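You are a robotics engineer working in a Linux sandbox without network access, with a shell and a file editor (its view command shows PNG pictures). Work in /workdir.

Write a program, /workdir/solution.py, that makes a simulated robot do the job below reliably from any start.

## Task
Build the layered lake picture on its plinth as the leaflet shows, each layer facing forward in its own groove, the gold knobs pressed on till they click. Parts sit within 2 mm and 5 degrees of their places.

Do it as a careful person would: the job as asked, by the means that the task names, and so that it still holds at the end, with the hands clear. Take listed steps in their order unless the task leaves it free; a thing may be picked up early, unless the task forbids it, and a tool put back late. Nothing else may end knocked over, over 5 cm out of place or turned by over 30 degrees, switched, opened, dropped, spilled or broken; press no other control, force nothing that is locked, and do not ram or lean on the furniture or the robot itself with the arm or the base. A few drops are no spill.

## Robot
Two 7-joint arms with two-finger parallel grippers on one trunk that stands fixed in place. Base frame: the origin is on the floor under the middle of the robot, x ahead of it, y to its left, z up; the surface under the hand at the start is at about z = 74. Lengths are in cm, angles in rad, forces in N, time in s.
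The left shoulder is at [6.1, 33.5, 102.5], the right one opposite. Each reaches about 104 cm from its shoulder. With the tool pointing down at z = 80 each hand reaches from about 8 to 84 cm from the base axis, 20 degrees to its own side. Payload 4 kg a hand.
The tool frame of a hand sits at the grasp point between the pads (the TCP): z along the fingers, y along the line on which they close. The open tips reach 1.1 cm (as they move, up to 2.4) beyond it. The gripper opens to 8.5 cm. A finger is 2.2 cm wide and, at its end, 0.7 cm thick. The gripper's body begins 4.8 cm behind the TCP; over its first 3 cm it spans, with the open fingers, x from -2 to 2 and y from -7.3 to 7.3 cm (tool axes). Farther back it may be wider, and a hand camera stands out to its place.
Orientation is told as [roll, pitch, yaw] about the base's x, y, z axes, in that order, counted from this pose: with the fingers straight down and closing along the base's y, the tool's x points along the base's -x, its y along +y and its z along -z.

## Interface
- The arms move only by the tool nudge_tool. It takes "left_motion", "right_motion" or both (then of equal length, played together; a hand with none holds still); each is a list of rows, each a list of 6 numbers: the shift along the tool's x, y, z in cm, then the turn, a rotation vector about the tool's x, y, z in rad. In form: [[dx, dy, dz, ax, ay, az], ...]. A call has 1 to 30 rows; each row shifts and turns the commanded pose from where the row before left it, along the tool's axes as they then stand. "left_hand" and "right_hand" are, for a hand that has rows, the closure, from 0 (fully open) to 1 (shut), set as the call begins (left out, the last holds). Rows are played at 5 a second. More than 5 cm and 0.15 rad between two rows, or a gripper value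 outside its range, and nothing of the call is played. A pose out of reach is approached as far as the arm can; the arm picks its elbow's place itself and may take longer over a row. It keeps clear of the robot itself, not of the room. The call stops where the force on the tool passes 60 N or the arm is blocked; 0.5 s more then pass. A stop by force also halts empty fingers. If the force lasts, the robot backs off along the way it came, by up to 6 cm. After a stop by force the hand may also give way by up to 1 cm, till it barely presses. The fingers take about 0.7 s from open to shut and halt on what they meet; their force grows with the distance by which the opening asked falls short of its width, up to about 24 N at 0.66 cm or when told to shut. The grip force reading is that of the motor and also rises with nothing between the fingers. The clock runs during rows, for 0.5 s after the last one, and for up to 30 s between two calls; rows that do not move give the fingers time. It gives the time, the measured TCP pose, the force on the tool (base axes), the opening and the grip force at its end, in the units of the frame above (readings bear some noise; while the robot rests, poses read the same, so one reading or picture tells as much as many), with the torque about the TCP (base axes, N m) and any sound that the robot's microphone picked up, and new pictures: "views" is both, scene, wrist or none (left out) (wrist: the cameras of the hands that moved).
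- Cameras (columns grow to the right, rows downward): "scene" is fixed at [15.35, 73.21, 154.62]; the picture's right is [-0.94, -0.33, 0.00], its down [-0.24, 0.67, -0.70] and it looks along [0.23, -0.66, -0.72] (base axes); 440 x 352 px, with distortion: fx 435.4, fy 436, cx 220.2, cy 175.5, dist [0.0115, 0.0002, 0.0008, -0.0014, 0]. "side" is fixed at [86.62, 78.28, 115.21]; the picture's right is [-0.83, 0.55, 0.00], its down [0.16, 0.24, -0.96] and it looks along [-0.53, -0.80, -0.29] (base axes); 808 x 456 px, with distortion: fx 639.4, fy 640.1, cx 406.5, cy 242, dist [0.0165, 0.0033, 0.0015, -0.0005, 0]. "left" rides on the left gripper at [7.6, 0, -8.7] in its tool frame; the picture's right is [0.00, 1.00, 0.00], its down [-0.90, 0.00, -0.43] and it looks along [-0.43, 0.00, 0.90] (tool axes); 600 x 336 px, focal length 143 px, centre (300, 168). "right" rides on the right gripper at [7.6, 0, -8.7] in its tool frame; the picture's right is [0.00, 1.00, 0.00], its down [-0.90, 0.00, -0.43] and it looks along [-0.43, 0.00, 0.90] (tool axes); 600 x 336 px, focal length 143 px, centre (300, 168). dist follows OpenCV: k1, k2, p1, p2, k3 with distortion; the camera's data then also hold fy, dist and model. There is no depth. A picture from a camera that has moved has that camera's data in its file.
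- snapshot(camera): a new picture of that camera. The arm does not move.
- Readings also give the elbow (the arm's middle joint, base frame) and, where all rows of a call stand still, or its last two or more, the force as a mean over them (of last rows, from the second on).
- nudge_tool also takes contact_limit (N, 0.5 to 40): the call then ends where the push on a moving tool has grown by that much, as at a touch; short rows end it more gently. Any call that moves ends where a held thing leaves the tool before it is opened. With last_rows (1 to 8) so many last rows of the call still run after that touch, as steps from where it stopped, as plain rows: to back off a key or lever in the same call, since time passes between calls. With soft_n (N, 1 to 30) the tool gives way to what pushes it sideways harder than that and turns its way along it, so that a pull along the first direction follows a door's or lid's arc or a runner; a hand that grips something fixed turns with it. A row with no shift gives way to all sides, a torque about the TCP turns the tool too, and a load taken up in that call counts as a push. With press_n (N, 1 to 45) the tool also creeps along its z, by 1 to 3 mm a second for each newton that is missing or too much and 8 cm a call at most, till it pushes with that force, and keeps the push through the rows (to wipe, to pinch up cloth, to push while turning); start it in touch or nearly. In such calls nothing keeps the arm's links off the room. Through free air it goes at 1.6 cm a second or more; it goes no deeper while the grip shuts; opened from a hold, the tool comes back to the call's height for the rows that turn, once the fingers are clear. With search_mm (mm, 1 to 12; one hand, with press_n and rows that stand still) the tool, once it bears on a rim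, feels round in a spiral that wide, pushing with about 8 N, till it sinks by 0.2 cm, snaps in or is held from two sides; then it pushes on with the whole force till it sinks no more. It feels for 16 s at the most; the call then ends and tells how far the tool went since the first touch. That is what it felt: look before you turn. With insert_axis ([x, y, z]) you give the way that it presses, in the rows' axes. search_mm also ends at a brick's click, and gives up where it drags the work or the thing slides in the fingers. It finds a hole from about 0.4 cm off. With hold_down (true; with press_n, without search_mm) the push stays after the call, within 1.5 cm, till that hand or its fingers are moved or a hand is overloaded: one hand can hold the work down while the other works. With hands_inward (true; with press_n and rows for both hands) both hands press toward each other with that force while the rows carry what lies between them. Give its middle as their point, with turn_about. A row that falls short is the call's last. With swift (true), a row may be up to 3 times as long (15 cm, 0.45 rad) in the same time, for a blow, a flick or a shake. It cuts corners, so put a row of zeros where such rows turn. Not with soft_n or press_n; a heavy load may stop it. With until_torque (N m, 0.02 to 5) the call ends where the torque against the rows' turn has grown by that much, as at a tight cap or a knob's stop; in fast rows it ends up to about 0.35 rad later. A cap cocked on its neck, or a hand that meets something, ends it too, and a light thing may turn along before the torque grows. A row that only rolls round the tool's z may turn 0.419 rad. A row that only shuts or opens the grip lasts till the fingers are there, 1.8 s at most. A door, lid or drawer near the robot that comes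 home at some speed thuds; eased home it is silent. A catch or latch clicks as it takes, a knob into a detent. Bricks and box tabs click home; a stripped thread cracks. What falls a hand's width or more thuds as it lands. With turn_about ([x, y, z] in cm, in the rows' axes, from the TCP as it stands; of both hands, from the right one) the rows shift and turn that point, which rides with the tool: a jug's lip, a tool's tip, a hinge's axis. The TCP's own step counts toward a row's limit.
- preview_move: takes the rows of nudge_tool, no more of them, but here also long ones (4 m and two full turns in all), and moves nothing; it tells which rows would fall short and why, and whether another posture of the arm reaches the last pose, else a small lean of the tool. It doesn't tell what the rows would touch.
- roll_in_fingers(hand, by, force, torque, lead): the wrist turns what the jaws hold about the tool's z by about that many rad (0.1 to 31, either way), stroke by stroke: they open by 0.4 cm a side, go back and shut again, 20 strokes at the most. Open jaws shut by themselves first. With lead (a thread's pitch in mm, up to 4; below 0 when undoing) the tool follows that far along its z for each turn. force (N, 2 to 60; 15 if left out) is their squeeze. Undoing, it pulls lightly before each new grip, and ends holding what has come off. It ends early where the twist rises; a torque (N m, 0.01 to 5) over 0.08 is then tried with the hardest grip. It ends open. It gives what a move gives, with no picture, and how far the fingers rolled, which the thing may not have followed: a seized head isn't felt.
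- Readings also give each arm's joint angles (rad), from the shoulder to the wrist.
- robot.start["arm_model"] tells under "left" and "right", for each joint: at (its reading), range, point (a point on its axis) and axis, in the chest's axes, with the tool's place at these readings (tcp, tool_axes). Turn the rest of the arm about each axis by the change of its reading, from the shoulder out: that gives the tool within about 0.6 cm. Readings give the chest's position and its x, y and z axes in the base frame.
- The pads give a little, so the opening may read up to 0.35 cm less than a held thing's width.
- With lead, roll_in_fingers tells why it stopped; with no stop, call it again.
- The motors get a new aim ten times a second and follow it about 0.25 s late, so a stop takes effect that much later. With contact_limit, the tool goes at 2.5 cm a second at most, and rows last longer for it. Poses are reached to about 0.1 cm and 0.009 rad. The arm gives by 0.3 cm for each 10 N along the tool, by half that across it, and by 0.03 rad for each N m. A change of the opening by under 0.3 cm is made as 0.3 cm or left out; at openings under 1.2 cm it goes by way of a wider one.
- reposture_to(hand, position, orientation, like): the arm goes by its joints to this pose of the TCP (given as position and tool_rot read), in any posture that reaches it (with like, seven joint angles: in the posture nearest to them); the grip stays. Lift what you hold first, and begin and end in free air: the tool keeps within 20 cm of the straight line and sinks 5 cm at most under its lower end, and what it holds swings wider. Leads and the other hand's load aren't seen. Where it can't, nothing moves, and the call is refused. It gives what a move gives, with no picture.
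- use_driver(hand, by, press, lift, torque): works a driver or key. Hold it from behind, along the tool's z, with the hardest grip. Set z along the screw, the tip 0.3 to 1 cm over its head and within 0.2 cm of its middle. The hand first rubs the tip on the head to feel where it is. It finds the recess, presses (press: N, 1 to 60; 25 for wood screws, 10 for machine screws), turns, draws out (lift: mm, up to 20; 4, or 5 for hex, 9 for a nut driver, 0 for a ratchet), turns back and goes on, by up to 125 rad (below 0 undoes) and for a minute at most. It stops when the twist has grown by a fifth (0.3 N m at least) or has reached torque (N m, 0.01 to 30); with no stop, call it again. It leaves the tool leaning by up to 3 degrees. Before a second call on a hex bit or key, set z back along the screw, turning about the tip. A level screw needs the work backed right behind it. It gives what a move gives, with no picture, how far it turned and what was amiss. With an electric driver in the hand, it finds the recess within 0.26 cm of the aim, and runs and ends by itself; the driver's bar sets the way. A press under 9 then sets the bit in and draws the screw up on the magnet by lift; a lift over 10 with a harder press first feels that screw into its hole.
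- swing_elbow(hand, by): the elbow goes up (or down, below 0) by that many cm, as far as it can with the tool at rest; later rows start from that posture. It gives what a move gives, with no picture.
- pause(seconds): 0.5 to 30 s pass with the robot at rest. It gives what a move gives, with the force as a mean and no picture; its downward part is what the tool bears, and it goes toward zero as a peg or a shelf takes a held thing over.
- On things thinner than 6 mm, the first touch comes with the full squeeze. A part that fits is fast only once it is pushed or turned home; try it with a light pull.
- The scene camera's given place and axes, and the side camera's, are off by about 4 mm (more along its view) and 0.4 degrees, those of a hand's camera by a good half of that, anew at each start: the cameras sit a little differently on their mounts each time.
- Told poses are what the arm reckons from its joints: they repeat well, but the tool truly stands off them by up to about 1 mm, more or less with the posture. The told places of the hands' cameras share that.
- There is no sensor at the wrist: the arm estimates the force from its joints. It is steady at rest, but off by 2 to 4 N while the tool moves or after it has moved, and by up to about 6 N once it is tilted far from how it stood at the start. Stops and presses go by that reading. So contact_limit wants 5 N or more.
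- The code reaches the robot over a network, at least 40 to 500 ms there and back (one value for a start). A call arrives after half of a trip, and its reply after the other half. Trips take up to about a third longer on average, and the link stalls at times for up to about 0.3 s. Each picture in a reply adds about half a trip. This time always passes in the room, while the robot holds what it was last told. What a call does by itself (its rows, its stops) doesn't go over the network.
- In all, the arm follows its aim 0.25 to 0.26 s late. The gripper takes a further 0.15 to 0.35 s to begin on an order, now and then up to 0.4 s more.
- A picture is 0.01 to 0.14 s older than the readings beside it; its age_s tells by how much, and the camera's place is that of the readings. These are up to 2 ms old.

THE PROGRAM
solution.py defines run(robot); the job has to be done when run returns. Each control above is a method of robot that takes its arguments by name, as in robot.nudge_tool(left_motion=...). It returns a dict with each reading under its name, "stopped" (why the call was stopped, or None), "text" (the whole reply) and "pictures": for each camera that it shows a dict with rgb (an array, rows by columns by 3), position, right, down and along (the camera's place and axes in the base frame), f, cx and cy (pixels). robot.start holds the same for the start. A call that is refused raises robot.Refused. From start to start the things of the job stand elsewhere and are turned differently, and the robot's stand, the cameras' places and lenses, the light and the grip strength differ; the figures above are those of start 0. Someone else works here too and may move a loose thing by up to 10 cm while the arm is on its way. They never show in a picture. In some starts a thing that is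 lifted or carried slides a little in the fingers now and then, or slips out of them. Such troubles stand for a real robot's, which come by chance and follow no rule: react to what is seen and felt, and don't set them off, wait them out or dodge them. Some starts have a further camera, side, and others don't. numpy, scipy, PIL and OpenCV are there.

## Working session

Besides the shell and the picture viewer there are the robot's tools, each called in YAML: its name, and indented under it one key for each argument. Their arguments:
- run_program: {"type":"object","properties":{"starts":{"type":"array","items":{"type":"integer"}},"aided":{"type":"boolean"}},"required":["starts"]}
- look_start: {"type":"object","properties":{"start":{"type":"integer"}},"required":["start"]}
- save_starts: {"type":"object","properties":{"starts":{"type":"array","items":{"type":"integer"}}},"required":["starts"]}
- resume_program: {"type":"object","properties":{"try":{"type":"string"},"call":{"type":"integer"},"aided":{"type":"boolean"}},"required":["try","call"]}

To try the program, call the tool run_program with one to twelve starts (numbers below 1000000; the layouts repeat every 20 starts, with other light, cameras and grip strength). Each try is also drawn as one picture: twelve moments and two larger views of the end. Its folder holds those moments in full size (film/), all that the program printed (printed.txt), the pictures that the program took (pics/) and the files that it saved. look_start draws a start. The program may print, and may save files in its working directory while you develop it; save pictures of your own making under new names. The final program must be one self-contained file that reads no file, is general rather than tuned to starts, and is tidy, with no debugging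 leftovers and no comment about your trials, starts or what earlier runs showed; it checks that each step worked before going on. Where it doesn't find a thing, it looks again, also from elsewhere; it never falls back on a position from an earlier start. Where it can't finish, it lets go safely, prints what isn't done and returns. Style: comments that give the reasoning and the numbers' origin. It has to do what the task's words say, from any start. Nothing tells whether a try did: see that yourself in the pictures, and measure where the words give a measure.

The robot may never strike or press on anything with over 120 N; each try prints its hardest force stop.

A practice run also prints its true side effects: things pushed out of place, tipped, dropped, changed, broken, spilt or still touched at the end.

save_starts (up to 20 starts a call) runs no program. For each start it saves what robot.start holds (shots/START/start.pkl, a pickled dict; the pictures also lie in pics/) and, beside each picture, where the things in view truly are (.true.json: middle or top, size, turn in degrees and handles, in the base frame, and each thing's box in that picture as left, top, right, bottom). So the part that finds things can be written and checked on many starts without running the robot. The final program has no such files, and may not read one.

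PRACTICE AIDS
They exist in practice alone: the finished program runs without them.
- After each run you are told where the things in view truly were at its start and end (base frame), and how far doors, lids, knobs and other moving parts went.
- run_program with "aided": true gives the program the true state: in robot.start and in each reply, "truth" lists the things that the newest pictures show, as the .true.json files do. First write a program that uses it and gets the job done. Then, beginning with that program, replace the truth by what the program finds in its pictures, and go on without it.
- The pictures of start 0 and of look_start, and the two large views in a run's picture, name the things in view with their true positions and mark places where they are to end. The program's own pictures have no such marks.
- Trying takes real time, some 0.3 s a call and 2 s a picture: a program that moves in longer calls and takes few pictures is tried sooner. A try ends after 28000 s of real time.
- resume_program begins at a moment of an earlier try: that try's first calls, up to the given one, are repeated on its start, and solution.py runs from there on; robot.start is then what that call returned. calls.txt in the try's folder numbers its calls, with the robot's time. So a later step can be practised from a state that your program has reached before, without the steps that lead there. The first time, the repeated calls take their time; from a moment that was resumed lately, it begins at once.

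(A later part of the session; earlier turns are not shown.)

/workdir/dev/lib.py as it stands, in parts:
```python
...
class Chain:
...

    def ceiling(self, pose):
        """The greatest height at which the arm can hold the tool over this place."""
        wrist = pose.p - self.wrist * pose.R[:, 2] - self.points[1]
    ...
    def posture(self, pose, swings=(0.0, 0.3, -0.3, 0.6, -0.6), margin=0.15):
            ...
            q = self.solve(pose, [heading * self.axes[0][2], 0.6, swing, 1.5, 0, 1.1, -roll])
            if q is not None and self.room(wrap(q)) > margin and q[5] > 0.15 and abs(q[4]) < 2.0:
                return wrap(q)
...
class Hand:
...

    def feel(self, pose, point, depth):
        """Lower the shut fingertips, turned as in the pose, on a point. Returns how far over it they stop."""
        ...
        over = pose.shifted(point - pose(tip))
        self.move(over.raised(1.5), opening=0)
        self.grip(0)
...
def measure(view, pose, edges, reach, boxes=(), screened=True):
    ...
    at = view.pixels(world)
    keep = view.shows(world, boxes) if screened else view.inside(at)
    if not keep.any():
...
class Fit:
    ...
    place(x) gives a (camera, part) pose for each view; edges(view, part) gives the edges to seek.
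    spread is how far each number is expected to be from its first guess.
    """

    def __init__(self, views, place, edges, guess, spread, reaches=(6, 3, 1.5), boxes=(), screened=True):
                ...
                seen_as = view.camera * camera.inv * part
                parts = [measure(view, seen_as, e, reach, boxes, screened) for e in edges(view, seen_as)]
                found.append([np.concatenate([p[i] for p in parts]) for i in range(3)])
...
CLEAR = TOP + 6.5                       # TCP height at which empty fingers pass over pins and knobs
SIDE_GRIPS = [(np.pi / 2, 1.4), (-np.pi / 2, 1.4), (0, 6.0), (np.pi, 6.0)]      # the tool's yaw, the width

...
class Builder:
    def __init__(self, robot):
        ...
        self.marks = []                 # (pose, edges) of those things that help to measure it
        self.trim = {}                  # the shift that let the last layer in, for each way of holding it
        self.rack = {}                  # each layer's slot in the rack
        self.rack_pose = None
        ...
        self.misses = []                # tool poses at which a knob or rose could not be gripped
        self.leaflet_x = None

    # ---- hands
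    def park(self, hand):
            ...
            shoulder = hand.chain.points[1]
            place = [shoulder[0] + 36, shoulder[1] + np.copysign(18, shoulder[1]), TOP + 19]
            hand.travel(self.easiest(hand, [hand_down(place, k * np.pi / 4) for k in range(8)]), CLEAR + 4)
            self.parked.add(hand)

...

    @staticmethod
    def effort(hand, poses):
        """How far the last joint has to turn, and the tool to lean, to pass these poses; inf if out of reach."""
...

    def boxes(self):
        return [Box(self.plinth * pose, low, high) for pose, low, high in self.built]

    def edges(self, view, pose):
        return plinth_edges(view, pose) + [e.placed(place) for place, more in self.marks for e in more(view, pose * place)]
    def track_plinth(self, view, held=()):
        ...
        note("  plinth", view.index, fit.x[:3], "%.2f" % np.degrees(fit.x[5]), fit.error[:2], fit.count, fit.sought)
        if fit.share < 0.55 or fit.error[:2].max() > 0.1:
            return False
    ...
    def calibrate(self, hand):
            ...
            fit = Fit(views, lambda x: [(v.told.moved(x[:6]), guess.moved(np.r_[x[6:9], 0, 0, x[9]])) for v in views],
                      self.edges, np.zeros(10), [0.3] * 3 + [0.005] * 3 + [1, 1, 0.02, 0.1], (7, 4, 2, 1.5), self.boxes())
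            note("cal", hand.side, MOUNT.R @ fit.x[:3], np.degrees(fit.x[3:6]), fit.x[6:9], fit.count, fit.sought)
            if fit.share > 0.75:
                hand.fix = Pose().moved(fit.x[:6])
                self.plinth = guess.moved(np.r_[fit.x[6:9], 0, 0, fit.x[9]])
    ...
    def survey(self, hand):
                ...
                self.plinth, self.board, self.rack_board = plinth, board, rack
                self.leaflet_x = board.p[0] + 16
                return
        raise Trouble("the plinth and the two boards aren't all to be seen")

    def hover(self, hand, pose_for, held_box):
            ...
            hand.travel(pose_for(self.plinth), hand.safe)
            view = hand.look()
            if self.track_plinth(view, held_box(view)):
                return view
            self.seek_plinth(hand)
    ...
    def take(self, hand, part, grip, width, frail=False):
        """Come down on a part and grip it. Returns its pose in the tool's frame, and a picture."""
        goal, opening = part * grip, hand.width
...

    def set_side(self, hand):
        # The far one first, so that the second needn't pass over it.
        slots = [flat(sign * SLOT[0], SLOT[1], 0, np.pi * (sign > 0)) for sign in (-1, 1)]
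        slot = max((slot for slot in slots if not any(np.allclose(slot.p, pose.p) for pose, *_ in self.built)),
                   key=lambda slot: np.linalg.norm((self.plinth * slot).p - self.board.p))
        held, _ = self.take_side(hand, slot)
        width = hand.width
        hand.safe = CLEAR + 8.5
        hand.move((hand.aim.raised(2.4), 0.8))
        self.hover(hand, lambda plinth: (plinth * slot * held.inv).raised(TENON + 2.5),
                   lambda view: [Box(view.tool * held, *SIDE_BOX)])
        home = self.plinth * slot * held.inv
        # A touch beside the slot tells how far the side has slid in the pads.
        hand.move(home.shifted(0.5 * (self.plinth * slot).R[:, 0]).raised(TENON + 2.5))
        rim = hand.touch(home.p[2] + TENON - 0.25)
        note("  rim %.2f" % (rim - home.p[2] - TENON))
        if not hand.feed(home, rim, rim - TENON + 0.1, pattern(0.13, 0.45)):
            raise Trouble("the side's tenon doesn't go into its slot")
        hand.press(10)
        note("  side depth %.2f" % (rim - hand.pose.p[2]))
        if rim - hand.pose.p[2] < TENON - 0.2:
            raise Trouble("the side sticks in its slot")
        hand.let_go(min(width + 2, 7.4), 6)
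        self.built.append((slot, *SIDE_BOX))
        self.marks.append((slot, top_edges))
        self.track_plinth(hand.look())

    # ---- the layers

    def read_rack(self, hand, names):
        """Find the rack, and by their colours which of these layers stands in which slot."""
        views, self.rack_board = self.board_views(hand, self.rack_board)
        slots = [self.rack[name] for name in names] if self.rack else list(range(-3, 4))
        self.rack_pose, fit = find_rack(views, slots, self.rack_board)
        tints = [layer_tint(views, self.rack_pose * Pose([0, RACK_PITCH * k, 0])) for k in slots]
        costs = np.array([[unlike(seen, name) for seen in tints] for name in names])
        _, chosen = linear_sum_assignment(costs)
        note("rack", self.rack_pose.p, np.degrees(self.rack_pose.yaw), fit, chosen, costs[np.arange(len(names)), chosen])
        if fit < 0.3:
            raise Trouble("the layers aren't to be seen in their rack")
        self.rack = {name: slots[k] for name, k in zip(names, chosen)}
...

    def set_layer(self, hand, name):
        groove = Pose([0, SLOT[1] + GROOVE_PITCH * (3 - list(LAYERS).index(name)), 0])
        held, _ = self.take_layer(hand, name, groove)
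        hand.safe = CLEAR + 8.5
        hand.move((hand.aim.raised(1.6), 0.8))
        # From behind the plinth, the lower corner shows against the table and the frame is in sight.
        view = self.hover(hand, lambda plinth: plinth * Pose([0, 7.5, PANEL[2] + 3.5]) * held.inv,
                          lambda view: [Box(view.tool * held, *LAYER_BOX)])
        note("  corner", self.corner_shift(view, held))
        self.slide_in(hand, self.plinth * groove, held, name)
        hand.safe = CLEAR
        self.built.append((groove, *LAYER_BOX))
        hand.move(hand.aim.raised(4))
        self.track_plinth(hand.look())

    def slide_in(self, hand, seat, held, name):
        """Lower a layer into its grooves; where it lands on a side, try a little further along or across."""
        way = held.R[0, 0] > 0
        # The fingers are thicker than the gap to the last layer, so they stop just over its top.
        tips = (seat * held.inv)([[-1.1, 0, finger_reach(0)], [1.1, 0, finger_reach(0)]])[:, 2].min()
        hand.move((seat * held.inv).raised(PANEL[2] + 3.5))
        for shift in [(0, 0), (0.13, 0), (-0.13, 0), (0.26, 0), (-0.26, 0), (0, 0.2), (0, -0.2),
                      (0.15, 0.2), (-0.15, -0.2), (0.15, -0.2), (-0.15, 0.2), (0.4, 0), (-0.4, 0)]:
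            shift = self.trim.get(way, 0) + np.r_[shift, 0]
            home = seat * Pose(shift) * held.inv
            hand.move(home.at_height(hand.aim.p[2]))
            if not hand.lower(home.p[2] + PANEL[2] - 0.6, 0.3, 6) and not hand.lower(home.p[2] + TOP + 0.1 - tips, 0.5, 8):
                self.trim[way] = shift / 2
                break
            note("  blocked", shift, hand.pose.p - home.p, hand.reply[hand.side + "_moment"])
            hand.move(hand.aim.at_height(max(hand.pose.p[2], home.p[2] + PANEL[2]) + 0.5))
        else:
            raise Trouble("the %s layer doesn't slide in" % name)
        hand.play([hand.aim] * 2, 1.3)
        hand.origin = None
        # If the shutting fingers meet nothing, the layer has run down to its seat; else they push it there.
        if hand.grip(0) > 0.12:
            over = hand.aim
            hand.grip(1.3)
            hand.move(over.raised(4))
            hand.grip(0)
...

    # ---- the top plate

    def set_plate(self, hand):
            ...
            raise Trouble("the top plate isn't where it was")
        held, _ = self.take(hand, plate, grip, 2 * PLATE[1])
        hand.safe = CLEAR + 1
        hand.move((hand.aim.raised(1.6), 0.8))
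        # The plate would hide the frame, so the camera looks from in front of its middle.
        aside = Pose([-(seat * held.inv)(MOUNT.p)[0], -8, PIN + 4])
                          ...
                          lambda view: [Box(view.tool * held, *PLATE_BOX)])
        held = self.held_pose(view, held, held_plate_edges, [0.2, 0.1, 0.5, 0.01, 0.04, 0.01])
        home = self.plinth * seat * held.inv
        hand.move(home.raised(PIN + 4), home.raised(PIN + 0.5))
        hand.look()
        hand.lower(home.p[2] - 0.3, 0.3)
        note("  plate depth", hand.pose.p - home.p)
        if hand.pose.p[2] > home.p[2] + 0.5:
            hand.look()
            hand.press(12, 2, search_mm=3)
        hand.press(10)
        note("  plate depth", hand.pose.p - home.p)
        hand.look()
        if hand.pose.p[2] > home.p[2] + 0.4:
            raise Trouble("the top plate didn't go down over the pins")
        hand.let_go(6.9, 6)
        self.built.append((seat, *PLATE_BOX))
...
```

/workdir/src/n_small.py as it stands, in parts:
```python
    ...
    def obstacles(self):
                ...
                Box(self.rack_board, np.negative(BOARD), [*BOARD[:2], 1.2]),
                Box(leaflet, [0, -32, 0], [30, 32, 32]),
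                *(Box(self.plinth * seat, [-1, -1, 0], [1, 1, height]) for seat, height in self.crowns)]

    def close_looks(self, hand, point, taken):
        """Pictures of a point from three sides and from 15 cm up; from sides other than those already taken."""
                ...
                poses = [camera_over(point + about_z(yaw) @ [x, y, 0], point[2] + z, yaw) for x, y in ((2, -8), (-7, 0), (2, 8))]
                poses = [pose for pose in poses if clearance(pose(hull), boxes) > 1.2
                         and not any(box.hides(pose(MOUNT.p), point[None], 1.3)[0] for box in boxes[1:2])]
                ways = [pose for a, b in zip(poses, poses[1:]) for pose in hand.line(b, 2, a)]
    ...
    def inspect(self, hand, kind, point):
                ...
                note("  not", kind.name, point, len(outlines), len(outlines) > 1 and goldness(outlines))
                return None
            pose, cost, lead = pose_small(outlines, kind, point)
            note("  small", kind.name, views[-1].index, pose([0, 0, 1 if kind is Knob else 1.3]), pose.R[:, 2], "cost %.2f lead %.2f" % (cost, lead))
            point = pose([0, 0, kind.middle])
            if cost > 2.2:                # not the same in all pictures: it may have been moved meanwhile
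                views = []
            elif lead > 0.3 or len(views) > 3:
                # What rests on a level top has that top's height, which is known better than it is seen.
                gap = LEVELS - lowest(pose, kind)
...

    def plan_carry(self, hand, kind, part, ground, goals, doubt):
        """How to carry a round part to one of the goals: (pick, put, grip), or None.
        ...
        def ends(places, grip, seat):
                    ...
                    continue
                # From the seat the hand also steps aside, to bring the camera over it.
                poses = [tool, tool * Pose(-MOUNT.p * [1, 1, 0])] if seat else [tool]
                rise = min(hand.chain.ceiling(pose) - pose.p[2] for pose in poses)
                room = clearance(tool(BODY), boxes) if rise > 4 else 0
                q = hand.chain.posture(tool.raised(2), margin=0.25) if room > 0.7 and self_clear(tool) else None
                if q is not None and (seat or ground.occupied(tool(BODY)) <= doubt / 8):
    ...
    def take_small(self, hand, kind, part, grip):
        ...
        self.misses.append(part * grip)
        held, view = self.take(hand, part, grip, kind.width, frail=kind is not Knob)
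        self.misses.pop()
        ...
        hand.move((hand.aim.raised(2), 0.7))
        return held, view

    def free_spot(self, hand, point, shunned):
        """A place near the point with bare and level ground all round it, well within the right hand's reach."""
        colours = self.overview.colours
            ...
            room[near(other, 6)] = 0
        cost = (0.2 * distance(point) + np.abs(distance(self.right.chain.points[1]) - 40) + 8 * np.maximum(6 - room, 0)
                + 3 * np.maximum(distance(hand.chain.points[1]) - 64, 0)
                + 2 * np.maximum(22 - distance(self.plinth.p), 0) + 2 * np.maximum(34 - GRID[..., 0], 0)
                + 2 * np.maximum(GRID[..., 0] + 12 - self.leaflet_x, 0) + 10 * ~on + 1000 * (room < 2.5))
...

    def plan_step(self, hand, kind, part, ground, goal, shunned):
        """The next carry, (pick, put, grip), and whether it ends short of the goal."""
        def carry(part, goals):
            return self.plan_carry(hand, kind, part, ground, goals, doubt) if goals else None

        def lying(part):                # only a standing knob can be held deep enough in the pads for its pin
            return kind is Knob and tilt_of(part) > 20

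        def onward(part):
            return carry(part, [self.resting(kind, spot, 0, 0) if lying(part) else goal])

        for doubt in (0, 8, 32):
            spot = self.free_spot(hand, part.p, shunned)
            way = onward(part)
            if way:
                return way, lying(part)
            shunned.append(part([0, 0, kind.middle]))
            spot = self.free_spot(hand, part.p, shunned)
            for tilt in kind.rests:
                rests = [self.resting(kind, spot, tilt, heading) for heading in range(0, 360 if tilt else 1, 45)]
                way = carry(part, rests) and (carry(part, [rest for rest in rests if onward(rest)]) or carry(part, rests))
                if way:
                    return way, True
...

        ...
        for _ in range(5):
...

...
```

```bash
cd /workdir && python3 - <<'E'
exec(open('/workdir/dev/ed.py').read())
# ---- sides
sub('m_builder','''        if fit.share > 0.75:
                return self.take(hand, side, grip, width)'''.replace('        if fit','            if fit',1),'''            if fit.share > 0.75:
                return self.take(hand, side, grip, width)''')
between('m_builder','    def set_side(self, hand):','    # ---- the layers','''    def set_side(self, hand):
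        # The far one first, so that the second needn't pass over it.
        slots = [flat(sign * SLOT[0], SLOT[1], 0, np.pi * (sign > 0)) for sign in (-1, 1)]
        slot = max((slot for slot in slots if not any(np.allclose(slot.p, pose.p) for pose, *_ in self.built)),
                   key=lambda slot: np.linalg.norm((self.plinth * slot).p - self.board.p))
        held = self.take_side(hand, slot)
        hand.safe = CLEAR + 9
        hand.move((hand.aim.raised(2.4), 0.8))
        if not any(self.plug_side(hand, slot, held) for _ in range(2)):
            raise Trouble("the side's tenon doesn't go into its slot")
        self.right_side(hand, slot, held)
        self.built.append((slot, *SIDE_BOX))
        self.marks.append((slot, top_edges))

    def plug_side(self, hand, slot, held):
        """Bring the held side's tenon into its slot. Returns whether it went in."""
        # The pads hold 3 cm of the side, so it may hang up to that much lower than it was taken.
        self.hover(hand, lambda plinth: (plinth * slot * held.inv).raised(TENON + 3.3),
                   lambda view: [Box(view.tool * held, *SIDE_BOX)])
        seat, height = self.plinth * slot, 3.3
        for _ in range(3):
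            # A touch beside the slot tells how far it has slid.
            home = seat * held.inv
            hand.move(hand.aim.raised(0.5), home.shifted(0.5 * seat.R[:, 0]).raised(TENON + height))
            rim = hand.touch(home.p[2] + TENON - 0.6)
            slide, height = rim - home.p[2] - TENON, 0.7
            note("  rim %.2f" % slide)
            if abs(slide) < 0.25:
                break
            view = hand.look()
            held = view.tool.inv * (view.tool * held).raised(-slide)
            held = slid_in_pads(view, held, held_side_edges, PANEL[2] - 1, 0.5)
        fed = hand.feed(home, rim, rim - TENON + 0.1, pattern(0.13, 0.35))
        hand.move(hand.aim.raised(0 if fed else 2))
        return fed

    def right_side(self, hand, slot, held):
        """Press the side home and let go. A tenon can wedge with the side leaning; then it is set upright."""
        width, grip = hand.width, held.inv
        for _ in range(3):
            hand.press(10)
            hand.let_go(min(width + 2, 7.4), 6)
            hand.move(camera_over((self.plinth * slot).p, TOP + 15, hand.aim.yaw - np.pi))
            view = hand.look()
            if not self.track_plinth(view, [Box(self.plinth * slot, *SIDE_BOX)]):
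                self.seek_plinth(hand)
            seat = self.plinth * slot
            _, fit = refine([view], seat, top_edges, [0.3, 0.6, 0.1, 0, 0, 0.01], (10, 5, 2, 1.5))
            note("  side top", view.index, fit.x[:3], fit.count, fit.sought)
            if fit.share < 0.4:
                raise Lost("the side doesn't stand in its slot")
            if abs(fit.x[1]) < 0.25:            # the ribs' bevels take up 0.3 cm
                return
            self.take(hand, seat * Pose([0, 0, 0.1], turn([-fit.x[1] / PANEL[2], 0, 0])), grip, width)
            hand.origin = None
            hand.check(hand.play(hand.line((seat * grip).raised(0.1), 0.15)))
        raise GiveUp("a side sticks aslant in its slot")

''')
sub('m_builder','''        Returns its pose in the tool's frame, and a picture."""'''.strip(),'''Returns its pose in the tool's frame."""''')
sub('m_builder','''        view = hand.look()
        held = view.tool.inv * part
        return Pose(np.array([1, 0, 1]) * held.p + [0, grip.inv.p[1], 0], grip.inv.R), view''','''        held = hand.look().tool.inv * part
        return Pose(np.array([1, 0, 1]) * held.p + [0, grip.inv.p[1], 0], grip.inv.R)''')
# ---- layers
between('m_builder','    @staticmethod\n    def corner_shift','    # ---- the top plate','''    def set_layer(self, hand, name):
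        groove = Pose([0, SLOT[1] + GROOVE_PITCH * (3 - list(LAYERS).index(name)), 0])
        held = self.take_layer(hand, name, groove)
        hand.safe = CLEAR + 8.5
        hand.move((hand.aim.raised(1.6), 0.8))
        # Where it lands on a side or jams, it is measured again and tried a little further along or across.
        for shift in [(0, 0), (0, 0), (0.13, 0), (-0.13, 0), (0, 0.15), (0, -0.15), (0.26, 0), (-0.26, 0),
                      (0.15, 0.2), (-0.15, -0.2), (0.15, -0.2), (-0.15, 0.2)]:
            # From behind the plinth, the lower corner shows against the table and the frame is in sight.
            view = self.hover(hand, lambda plinth: plinth * Pose([0, 7.5, PANEL[2] + 3.5]) * held.inv,
                              lambda view: [Box(view.tool * held, *LAYER_BOX)])
            held = slid_in_pads(view, held, layer_corner, LAYER[2] - 0.5, 0.001)
            if self.slide_in(hand, self.plinth * groove * Pose([*shift, 0]), held):
                break
            hand.safe = hand.aim.p[2]
        else:
            raise Trouble("the %s layer doesn't slide in" % name)
        self.seat_layer(hand, self.plinth * groove, name)
        self.built.append((groove, *LAYER_BOX))
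        hand.move(hand.aim.raised(4))
        self.track_plinth(hand.look())

    @staticmethod
    def slide_in(hand, seat, held):
        """Lower a layer into its grooves. Where something is in its way, draw it out again and return False."""
        home = seat * held.inv
        # The fingers are thicker than the gap to the last layer, so they stop just over its top.
        tips = home([[-1.1, 0, finger_reach(0)], [1.1, 0, finger_reach(0)]])[:, 2].min()
        hand.move(home.raised(PANEL[2] + 3.5))
        if hand.lower(home.p[2] + PANEL[2] - 0.6, 0.3, 6) or hand.lower(home.p[2] + TOP + 0.1 - tips, 0.5, 8):
            note("  blocked", hand.pose.p - home.p, hand.reply[hand.side + "_moment"])
            hand.move((home.at_height(max(hand.pose.p[2], home.p[2] + PANEL[2]) + 0.5), 1.5), home.raised(PANEL[2] + 3.5))
            return False
        return True

    @staticmethod
    def seat_layer(hand, seat, name):
        """Let the layer run down its last 3 cm. If the shutting fingers still meet it, they push it down."""
        hand.play([hand.aim] * 2, 1.3)
        hand.origin, hand.safe = None, CLEAR
        if hand.grip(0) < 0.12:
            return
        tool = hand_down(hand.aim.p, hand.aim.yaw - np.pi)
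        hand.move(hand.aim.raised(4), tool.raised(4), opening=1.3)
        for _ in range(3):                      # it wedges like a drawer, so the higher end has to give first
            ends = [seat([x, 0, LAYER[2]]) for x in (-4.5, 4.5)]
            heights = []
            for end in ends:
                heights.append(hand.feel(tool, end, -0.1, 3.8))
                hand.move(hand.aim.at_height(tool.p[2] + 4))
            note("  ends", heights)
            if max(heights) < 0.25:
                return
            hand.feel(tool, ends[int(np.argmax(heights))], -0.1, 3.8)
            hand.press(15)
            hand.move(hand.aim.at_height(tool.p[2] + 4))
        raise GiveUp("the %s layer sticks in its grooves" % name)

''')
sub('m_builder','''        self.trim = {}                  # the shift that let the last layer in, for each way of holding it
''','')
sub('b_arm','def feel(self, pose, point, depth):','def feel(self, pose, point, depth, height=1.5):')
sub('b_arm','self.move(over.raised(1.5), opening=0)','self.move(over.raised(height), opening=0)')
# ---- plate
sub('m_builder','held, _ = self.take(hand, plate, grip','held = self.take(hand, plate, grip')
between('m_builder','        # The plate would hide the frame, so','        held = self.held_pose','''        # The plate would hide the frame, so the camera looks from behind and from in front of its middle.
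        def aside(y):
            return Pose([-(seat * held.inv)(MOUNT.p)[0], y, PIN + 4]) * seat * held.inv

        first = self.hover(hand, lambda plinth: plinth * aside(7.5), lambda view: [Box(view.tool * held, *PLATE_BOX)])
        hand.move(self.plinth * aside(-7))
        view = hand.look()
        self.track_plinth(first, view, held=lambda view: [Box(view.tool * held, *PLATE_BOX)])
''')
E
grep -n "track_plinth\|held_box\|boxes=" src/*.py
```

```text
src/c_view.py:77:    def shows(self, points, boxes=(), grow=0.25):
src/c_view.py:141:def measure(view, pose, edges, reach, boxes=(), screened=True):
src/c_view.py:187:    def __init__(self, views, place, edges, guess, spread, reaches=(6, 3, 1.5), boxes=(), screened=True):
src/m_builder.py:16:def refine(views, pose, edges, spread, reaches=(6, 3, 1.5), boxes=()):
src/m_builder.py:104:    def track_plinth(self, view, held=()):
src/m_builder.py:107:                           boxes=self.boxes() + list(held))
src/m_builder.py:122:            if fit > 0.25 and self.track_plinth(view):
src/m_builder.py:174:    def hover(self, hand, pose_for, held_box):
src/m_builder.py:179:            if self.track_plinth(view, held_box(view)):
src/m_builder.py:288:            if not self.track_plinth(view, [Box(self.plinth * slot, *SIDE_BOX)]):
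src/m_builder.py:362:        self.track_plinth(hand.look())
src/m_builder.py:429:        self.track_plinth(first, view, held=lambda view: [Box(view.tool * held, *PLATE_BOX)])
src/m_builder.py:447:        self.track_plinth(hand.look())
```

```bash
cd /workdir && grep -n "screened" src/*.py | cut -c1-120; python3 - <<'E'
exec(open('/workdir/dev/ed.py').read())
sub('c_view','def measure(view, pose, edges, reach, boxes=(), screened=True):','def measure(view, pose, edges, reach, boxes=()):')
sub('c_view','keep = view.shows(world, boxes) if screened else view.inside(at)','keep = view.shows(world, boxes)')
sub('c_view','reaches=(6, 3, 1.5), boxes=(), screened=True):','reaches=(6, 3, 1.5), boxes=None):')
sub('c_view','parts = [measure(view, seen_as, e, reach, boxes, screened) for e in edges(view, seen_as)]','parts = [measure(view, seen_as, e, reach, boxes(view) if boxes else ()) for e in edges(view, seen_as)]')
sub('c_view','''    spread is how far each number is expected to be from its first guess.
''','''    spread is how far each number is expected to be from its first guess; boxes(view) gives what is in the way.
''')
sub('m_builder','reaches=(6, 3, 1.5), boxes=()):','reaches=(6, 3, 1.5), boxes=None):')
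between('m_builder','    def boxes(self):','    def edges(self','''    def boxes(self, view, load=None):
        """What hides the plinth; a load is (pose in the tool's frame, low, high)."""
        boxes = [Box(self.plinth * pose, low, high) for pose, low, high in self.built]
        return boxes + ([Box(view.tool * load[0], *load[1:])] if load else [])

''')
between('m_builder','    def track_plinth','        if fit.share < 0.55','''    def track_plinth(self, *views, load=None):
        """Measure the plinth where it was last seen. False if it isn't there any more."""
        pose, fit = refine(views, self.plinth, self.edges, [0.5, 0.5, 0.05, 0, 0, 0.05],
                           boxes=lambda view: self.boxes(view, load))
        note("  plinth", views[-1].index, fit.x[:3], "%.2f" % np.degrees(fit.x[5]), fit.error[:2], fit.count, fit.sought)
''')
sub('m_builder','(7, 4, 2, 1.5), self.boxes())','(7, 4, 2, 1.5), self.boxes)')
sub('m_builder','def hover(self, hand, pose_for, held_box):','def hover(self, hand, pose_for, *load):')
sub('m_builder','self.track_plinth(view, held_box(view))','self.track_plinth(view, load=load)')
sub('m_builder','''.raised(TENON + 3.3),
                   lambda view: [Box(view.tool * held, *SIDE_BOX)])''','''.raised(TENON + 3.3), held, *SIDE_BOX)''')
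sub('m_builder','self.track_plinth(view, [Box(self.plinth * slot, *SIDE_BOX)])','self.track_plinth(view, load=(view.tool.inv * self.plinth * slot, *SIDE_BOX))')
sub('m_builder','''* held.inv,
                              lambda view: [Box(view.tool * held, *LAYER_BOX)])''','''* held.inv, held, *LAYER_BOX)''')
sub('m_builder','plinth * aside(7.5), lambda view: [Box(view.tool * held, *PLATE_BOX)])','plinth * aside(7.5), held, *PLATE_BOX)')
sub('m_builder','held=lambda view: [Box(view.tool * held, *PLATE_BOX)])','load=(held, *PLATE_BOX))')
between('m_builder','        hand.move(home.raised(PIN + 4), home.raised(PIN + 0.5))','        hand.let_go(6.9, 6)','''        hand.move(home.raised(PIN + 4), home.raised(PIN + 0.5))
        hand.lower(home.p[2] - 0.3, 0.3)
        note("  plate depth", hand.pose.p - home.p)
        if hand.pose.p[2] > home.p[2] + 0.5:
            hand.press(12, 2, search_mm=3)
        hand.press(10)
        note("  plate depth", hand.pose.p - home.p)
        if hand.pose.p[2] > home.p[2] + 0.4:
            raise Trouble("the top plate didn't go down over the pins")
''')
# ---- small parts
sub('n_small','''                Box(leaflet, [0, -32, 0], [30, 32, 32]),
''','''                Box(leaflet, [0, -32, 0], [30, 32, 32]),
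                Box(Pose([0, self.board.p[1] - WALL, 0]), [0, -50, 0], [150, 0, 200]),
                *(Box(Pose(hand.chain.points[1]), [-9, -9, -40], [9, 9, 10]) for hand in (self.left, self.right)),
''')
sub('m_builder','''SIDE_GRIPS = [''','''WALL = 42.0                             # a wall may stand this far to the right of the frame board's middle
SIDE_GRIPS = [''')
sub('m_builder','''            place = [shoulder[0] + 36, shoulder[1] + np.copysign(18, shoulder[1]), TOP + 19]
''','''            place = [shoulder[0] + 36, shoulder[1] + np.copysign(18, shoulder[1]), TOP + 19]
            place[1] = max(place[1], hand.chain.wall + 13)          # the camera stands out by 10 cm
''')
sub('m_builder','''                self.leaflet_x = board.p[0] + 16
''','''                self.leaflet_x = board.p[0] + 16
                self.right.chain.wall = board.p[1] - WALL
''')
sub('n_small','self.board.p[1] - WALL, 0]','self.right.chain.wall, 0]')
sub('b_arm','''
    def ceiling(self, pose):''','''        self.wall = -np.inf           # the y of a wall on the robot's right

    def ceiling(self, pose):''')
sub('b_arm','''                return None
        return q

    def room''','''                return None
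        return q if self.off_wall(q) else None

    def off_wall(self, q):
        """Whether the elbow, some 5 cm thick, keeps clear of the wall."""
        return self.forward(q)[1][3, 1] > self.wall + 8

    def room''')
sub('b_arm','and q[5] > 0.15 and abs(q[4]) < 2.0:','and q[5] > 0.15 and abs(q[4]) < 2.0 and self.off_wall(q):')
sub('n_small','''                poses = [pose for pose in poses if clearance(pose(hull), boxes) > 1.2
''','''                poses = [pose for pose in poses if clearance(pose(hull), boxes) > 1.2 and self.effort(hand, [pose]) < np.inf
''')
sub('n_small','''                # From the seat the hand also steps aside, to bring the camera over it.
                poses = [tool, tool * Pose(-MOUNT.p * [1, 1, 0])] if seat else [tool]
                rise = min(hand.chain.ceiling(pose) - pose.p[2] for pose in poses)
                room = clearance(tool(BODY), boxes) if rise > 4 else 0
''','''                ceiling = min(map(hand.chain.ceiling, [tool, self.lookout(kind, tool)] if seat else [tool]))
                rise = ceiling - max(tool.p[2], TOP * seat)
                room = clearance(tool(BODY), boxes) if rise > 5 else 0
''')
sub('n_small','''    def plan_carry(self''','''    def lookout(self, kind, tool):
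        """Where the hand stops to look, on its way to this pose at a seat."""
        if kind is Knob:                # the camera right above the pin
            return (tool * Pose(-MOUNT.p * [1, 1, 0])).raised(3.5)
        return tool.shifted(self.plinth.R @ [0, -3.5, PEG + 2.2])       # the rose out of the hole's way

    def plan_carry(self''')
sub('n_small','''        held, view = self.take(hand, part, grip, kind.width, frail=kind is not Knob)''','''        held = self.take(hand, part, grip, kind.width, frail=kind is not Knob)''')
sub('n_small','''        return held, view

    def free_spot(self, hand, point, shunned):
        """A place near the point with bare and level ground all round it, well within the right hand's reach."""''','''        return held

    def free_spot(self, hand, heir, point, shunned):
        """A place near the point with bare, level ground all round, that the hand reaches and that suits the heir."""''')
sub('n_small','np.abs(distance(self.right.chain.points[1]) - 40)','np.abs(distance(heir.chain.points[1]) - 40)')
sub('n_small','''                + 2 * np.maximum(22 - distance(self.plinth.p), 0) +''','''                + 2 * np.maximum(np.abs(distance(self.plinth.p) - 28) - 6, 0) +''')
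between('n_small','    def plan_step','    def place_knob','''    def plan_step(self, hand, kind, part, ground, goal, shunned):
        """The next carry, (pick, put, grip), and the hand that is to go on from there; None if it ends at the goal."""
        def carry(hand, part, goals):
            return self.plan_carry(hand, kind, part, ground, goals, doubt) if goals else None

        def lying(part):                # only a standing knob can be held deep enough in the pads for its pin
            return kind is Knob and tilt_of(part) > 20

        def onward(hand, part):
            return carry(hand, part, [self.resting(kind, spots[hand], 0, 0) if lying(part) else goal])

        here, other = part([0, 0, kind.middle]), self.other(hand)
        shunned.append(here)
        spots = {heir: self.free_spot(hand, heir, here, shunned) for heir in (hand, other)}
        for doubt in (0, 8, 32):
            way = onward(hand, part)
            if way:
                return way, hand if lying(part) else None
            if all(np.linalg.norm(here - point) > 2 for point in self.passed_on) and onward(other, part):
                self.passed_on.append(here)
                raise Awkward("the %s is easier for the other hand" % kind.name)
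            for heir, spot in spots.items():
                for tilt in kind.rests:
                    rests = {heading: self.resting(kind, spot, tilt, heading) for heading in range(0, 360 if tilt else 1, 45)}
                    way = carry(hand, part, list(rests.values())) and carry(hand, part, [
                        rest for heading, rest in rests.items() if onward(heir, self.resting(kind, spot, min(tilt, 90), heading))])
                    if way:
                        return way, heir
        raise Awkward("the %s can't be gripped as it lies" % kind.name)

    def fetch_small(self, hand, kind, goal):
        """Pick up a part in a grip that will do at the goal; one that lies awkwardly is first turned over."""
        found, shunned = self.locate(hand, kind), []
        for _ in range(4):
            (pick, put, grip), heir = self.plan_step(hand, kind, *found, goal, shunned)
            note("  way", heir and heir.side, put.p, "lean %.0f pick %.0f put %.0f" % (180 - tilt_of(grip), 180 - tilt_of(pick * grip), 180 - tilt_of(put * grip)), grip.R[2, 0] < 0, grip.inv([0, 0, np.mean(kind.flank)]))
            held = self.take_small(hand, kind, pick, grip)
            if heir is None:
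                return held, put
            self.put_down(hand, kind, put * held.inv)
            self.emptied = [point for point in self.emptied if np.linalg.norm(point - put.p) > 4]
            if heir is not hand:
                raise Awkward("the %s is easier for the other hand" % kind.name)
            found = self.inspect(hand, kind, put([0, 0, kind.middle]))
            if found is None:
                raise Trouble("the %s has rolled away" % kind.name)
        raise Awkward("the %s can't be gripped as it lies" % kind.name)

''')
sub('n_small','held, put, first = self.fetch_small(hand, Knob,','held, put = self.fetch_small(hand, Knob,')
sub('n_small','''lambda plinth: (plinth * seat * grip * Pose(-MOUNT.p * [1, 1, 0])).raised(3.5),
                          lambda view: [Box(view.tool * held, [-1, -1, 0], [1, 1, 3.5])])''','''lambda plinth: self.lookout(Knob, plinth * seat * grip), held, [-1, -1, 0], [1, 1, 3.5])''')
sub('n_small','''        note("  in hand", *[None if s is None else v.tool.R.T @ s for v in (first, view) for s in [seen_shift(hand, v, Knob, v.tool * held)]])
''','')
sub('n_small','held, put, first = self.fetch_small(hand, kind,','held, put = self.fetch_small(hand, kind,')
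sub('n_small','''lambda plinth: plinth * Pose([0, -3.5, PEG + 2.2]) * seat * grip,
                          lambda view: [Box(view.tool * held, [-1.2, -1.2, -1], [1.2, 1.2, kind.height])])''','''lambda plinth: self.lookout(kind, plinth * seat * grip),
                          held, [-1.2, -1.2, -1], [1.2, 1.2, kind.height])''')
sub('n_small','(3, 1.5), self.boxes())','(3, 1.5), self.boxes)')
between('n_small','        slid = rim - home.p[2] - PEG','        end = max(rim - PEG','''        note("  rim %.2f" % (rim - home.p[2] - PEG))
''')
sub('n_small','''        hand.move(hand.aim.raised(4))
        hand.look()
        if high < -0.35:''','''        hand.move(hand.aim.raised(4))
        if high < -0.35:''')
sub('m_builder','''        self.leaflet_x = None
''','''        self.passed_on = []             # places at which one was left to the other hand
        self.leaflet_x = None
''')
sub('n_small','''                hand.travel(place.raised(3.5), hand.safe)''','''                hand.travel(place.raised(5), hand.safe)''')
sub('n_small','''        hand.move(hand.aim.at_height(max(hand.aim.p[2], min(CLEAR, hand.chain.ceiling(hand.aim)))))
''','''        # Where the other arm or a joint's stop is in the way, the hand rises nearer to its own side.
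        inward = unit((hand.chain.points[1] + [36, 0, 0] - hand.aim.p) * [1, 1, 0])
        for shift in (0, 5, 10):
            with suppress(Awkward):
                pose = hand.aim.shifted(shift * inward)
                return hand.move(pose.at_height(max(pose.p[2], min(CLEAR, hand.chain.ceiling(pose)))))
''')
E
sh dev/b.sh; grep -n "def attempt" -A22 src/n_small.py | head -5
```

```text
src/c_view.py:141:def measure(view, pose, edges, reach, boxes=(), screened=True):
src/c_view.py:149:    keep = view.shows(world, boxes) if screened else view.inside(at)
src/c_view.py:187:    def __init__(self, views, place, edges, guess, spread, reaches=(6, 3, 1.5), boxes=(), screened=Tru
src/c_view.py:194:                parts = [measure(view, seen_as, e, reach, boxes, screened) for e in edges(view, seen_a
never used: ['TRUTH', 'os', 'run', 'truth']
343:    def attempt(self, step, hand, *arguments):
344-        """Do a step; where it fails, start it afresh. A knob or rose may then go to the other hand."""
345-        small = step in (self.set_knob, self.set_rose)
346-        for _ in range(9 if small else 5):
347-            try:
```

```bash
cd /workdir; ls; wc -l src/*; ls runs 2>/dev/null | tail -20; cat dev/b.sh dev/mk.sh dev/n.sh
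```

```text
__pycache__
bak
dev
pics
runs
shots
solution.py
src
start0
v
    94 src/a_head.py
   313 src/b_arm.py
   215 src/c_view.py
   148 src/d_models.py
   190 src/e_plan.py
   258 src/f_small.py
   448 src/m_builder.py
   383 src/n_small.py
  2049 total
019_start109
019_start111
019_start112
019_start114
020_start1
020_start2
020_start21
020_start6
021_start200
021_start201
021_start203
021_start204
021_start205
021_start207
021_start208
021_start209
021_start211
021_start212
021_start214
021_start216
cd /workdir; sh dev/mk.sh; cat dev/lib.py dev/rec.py dev/${1:-e9}.py > solution.py; python3 dev/lint.py
cd /workdir; cat src/[a-y]_*.py > dev/lib.py
# n.sh run pattern [lines]: notes from the first match on
sed -n "/$2/,\$p" /workdir/runs/$1/notes.txt | grep -v "as much as was asked *$" | grep -v "^  miss" | cut -c1-${4:-190} | head -${3:-60}
```

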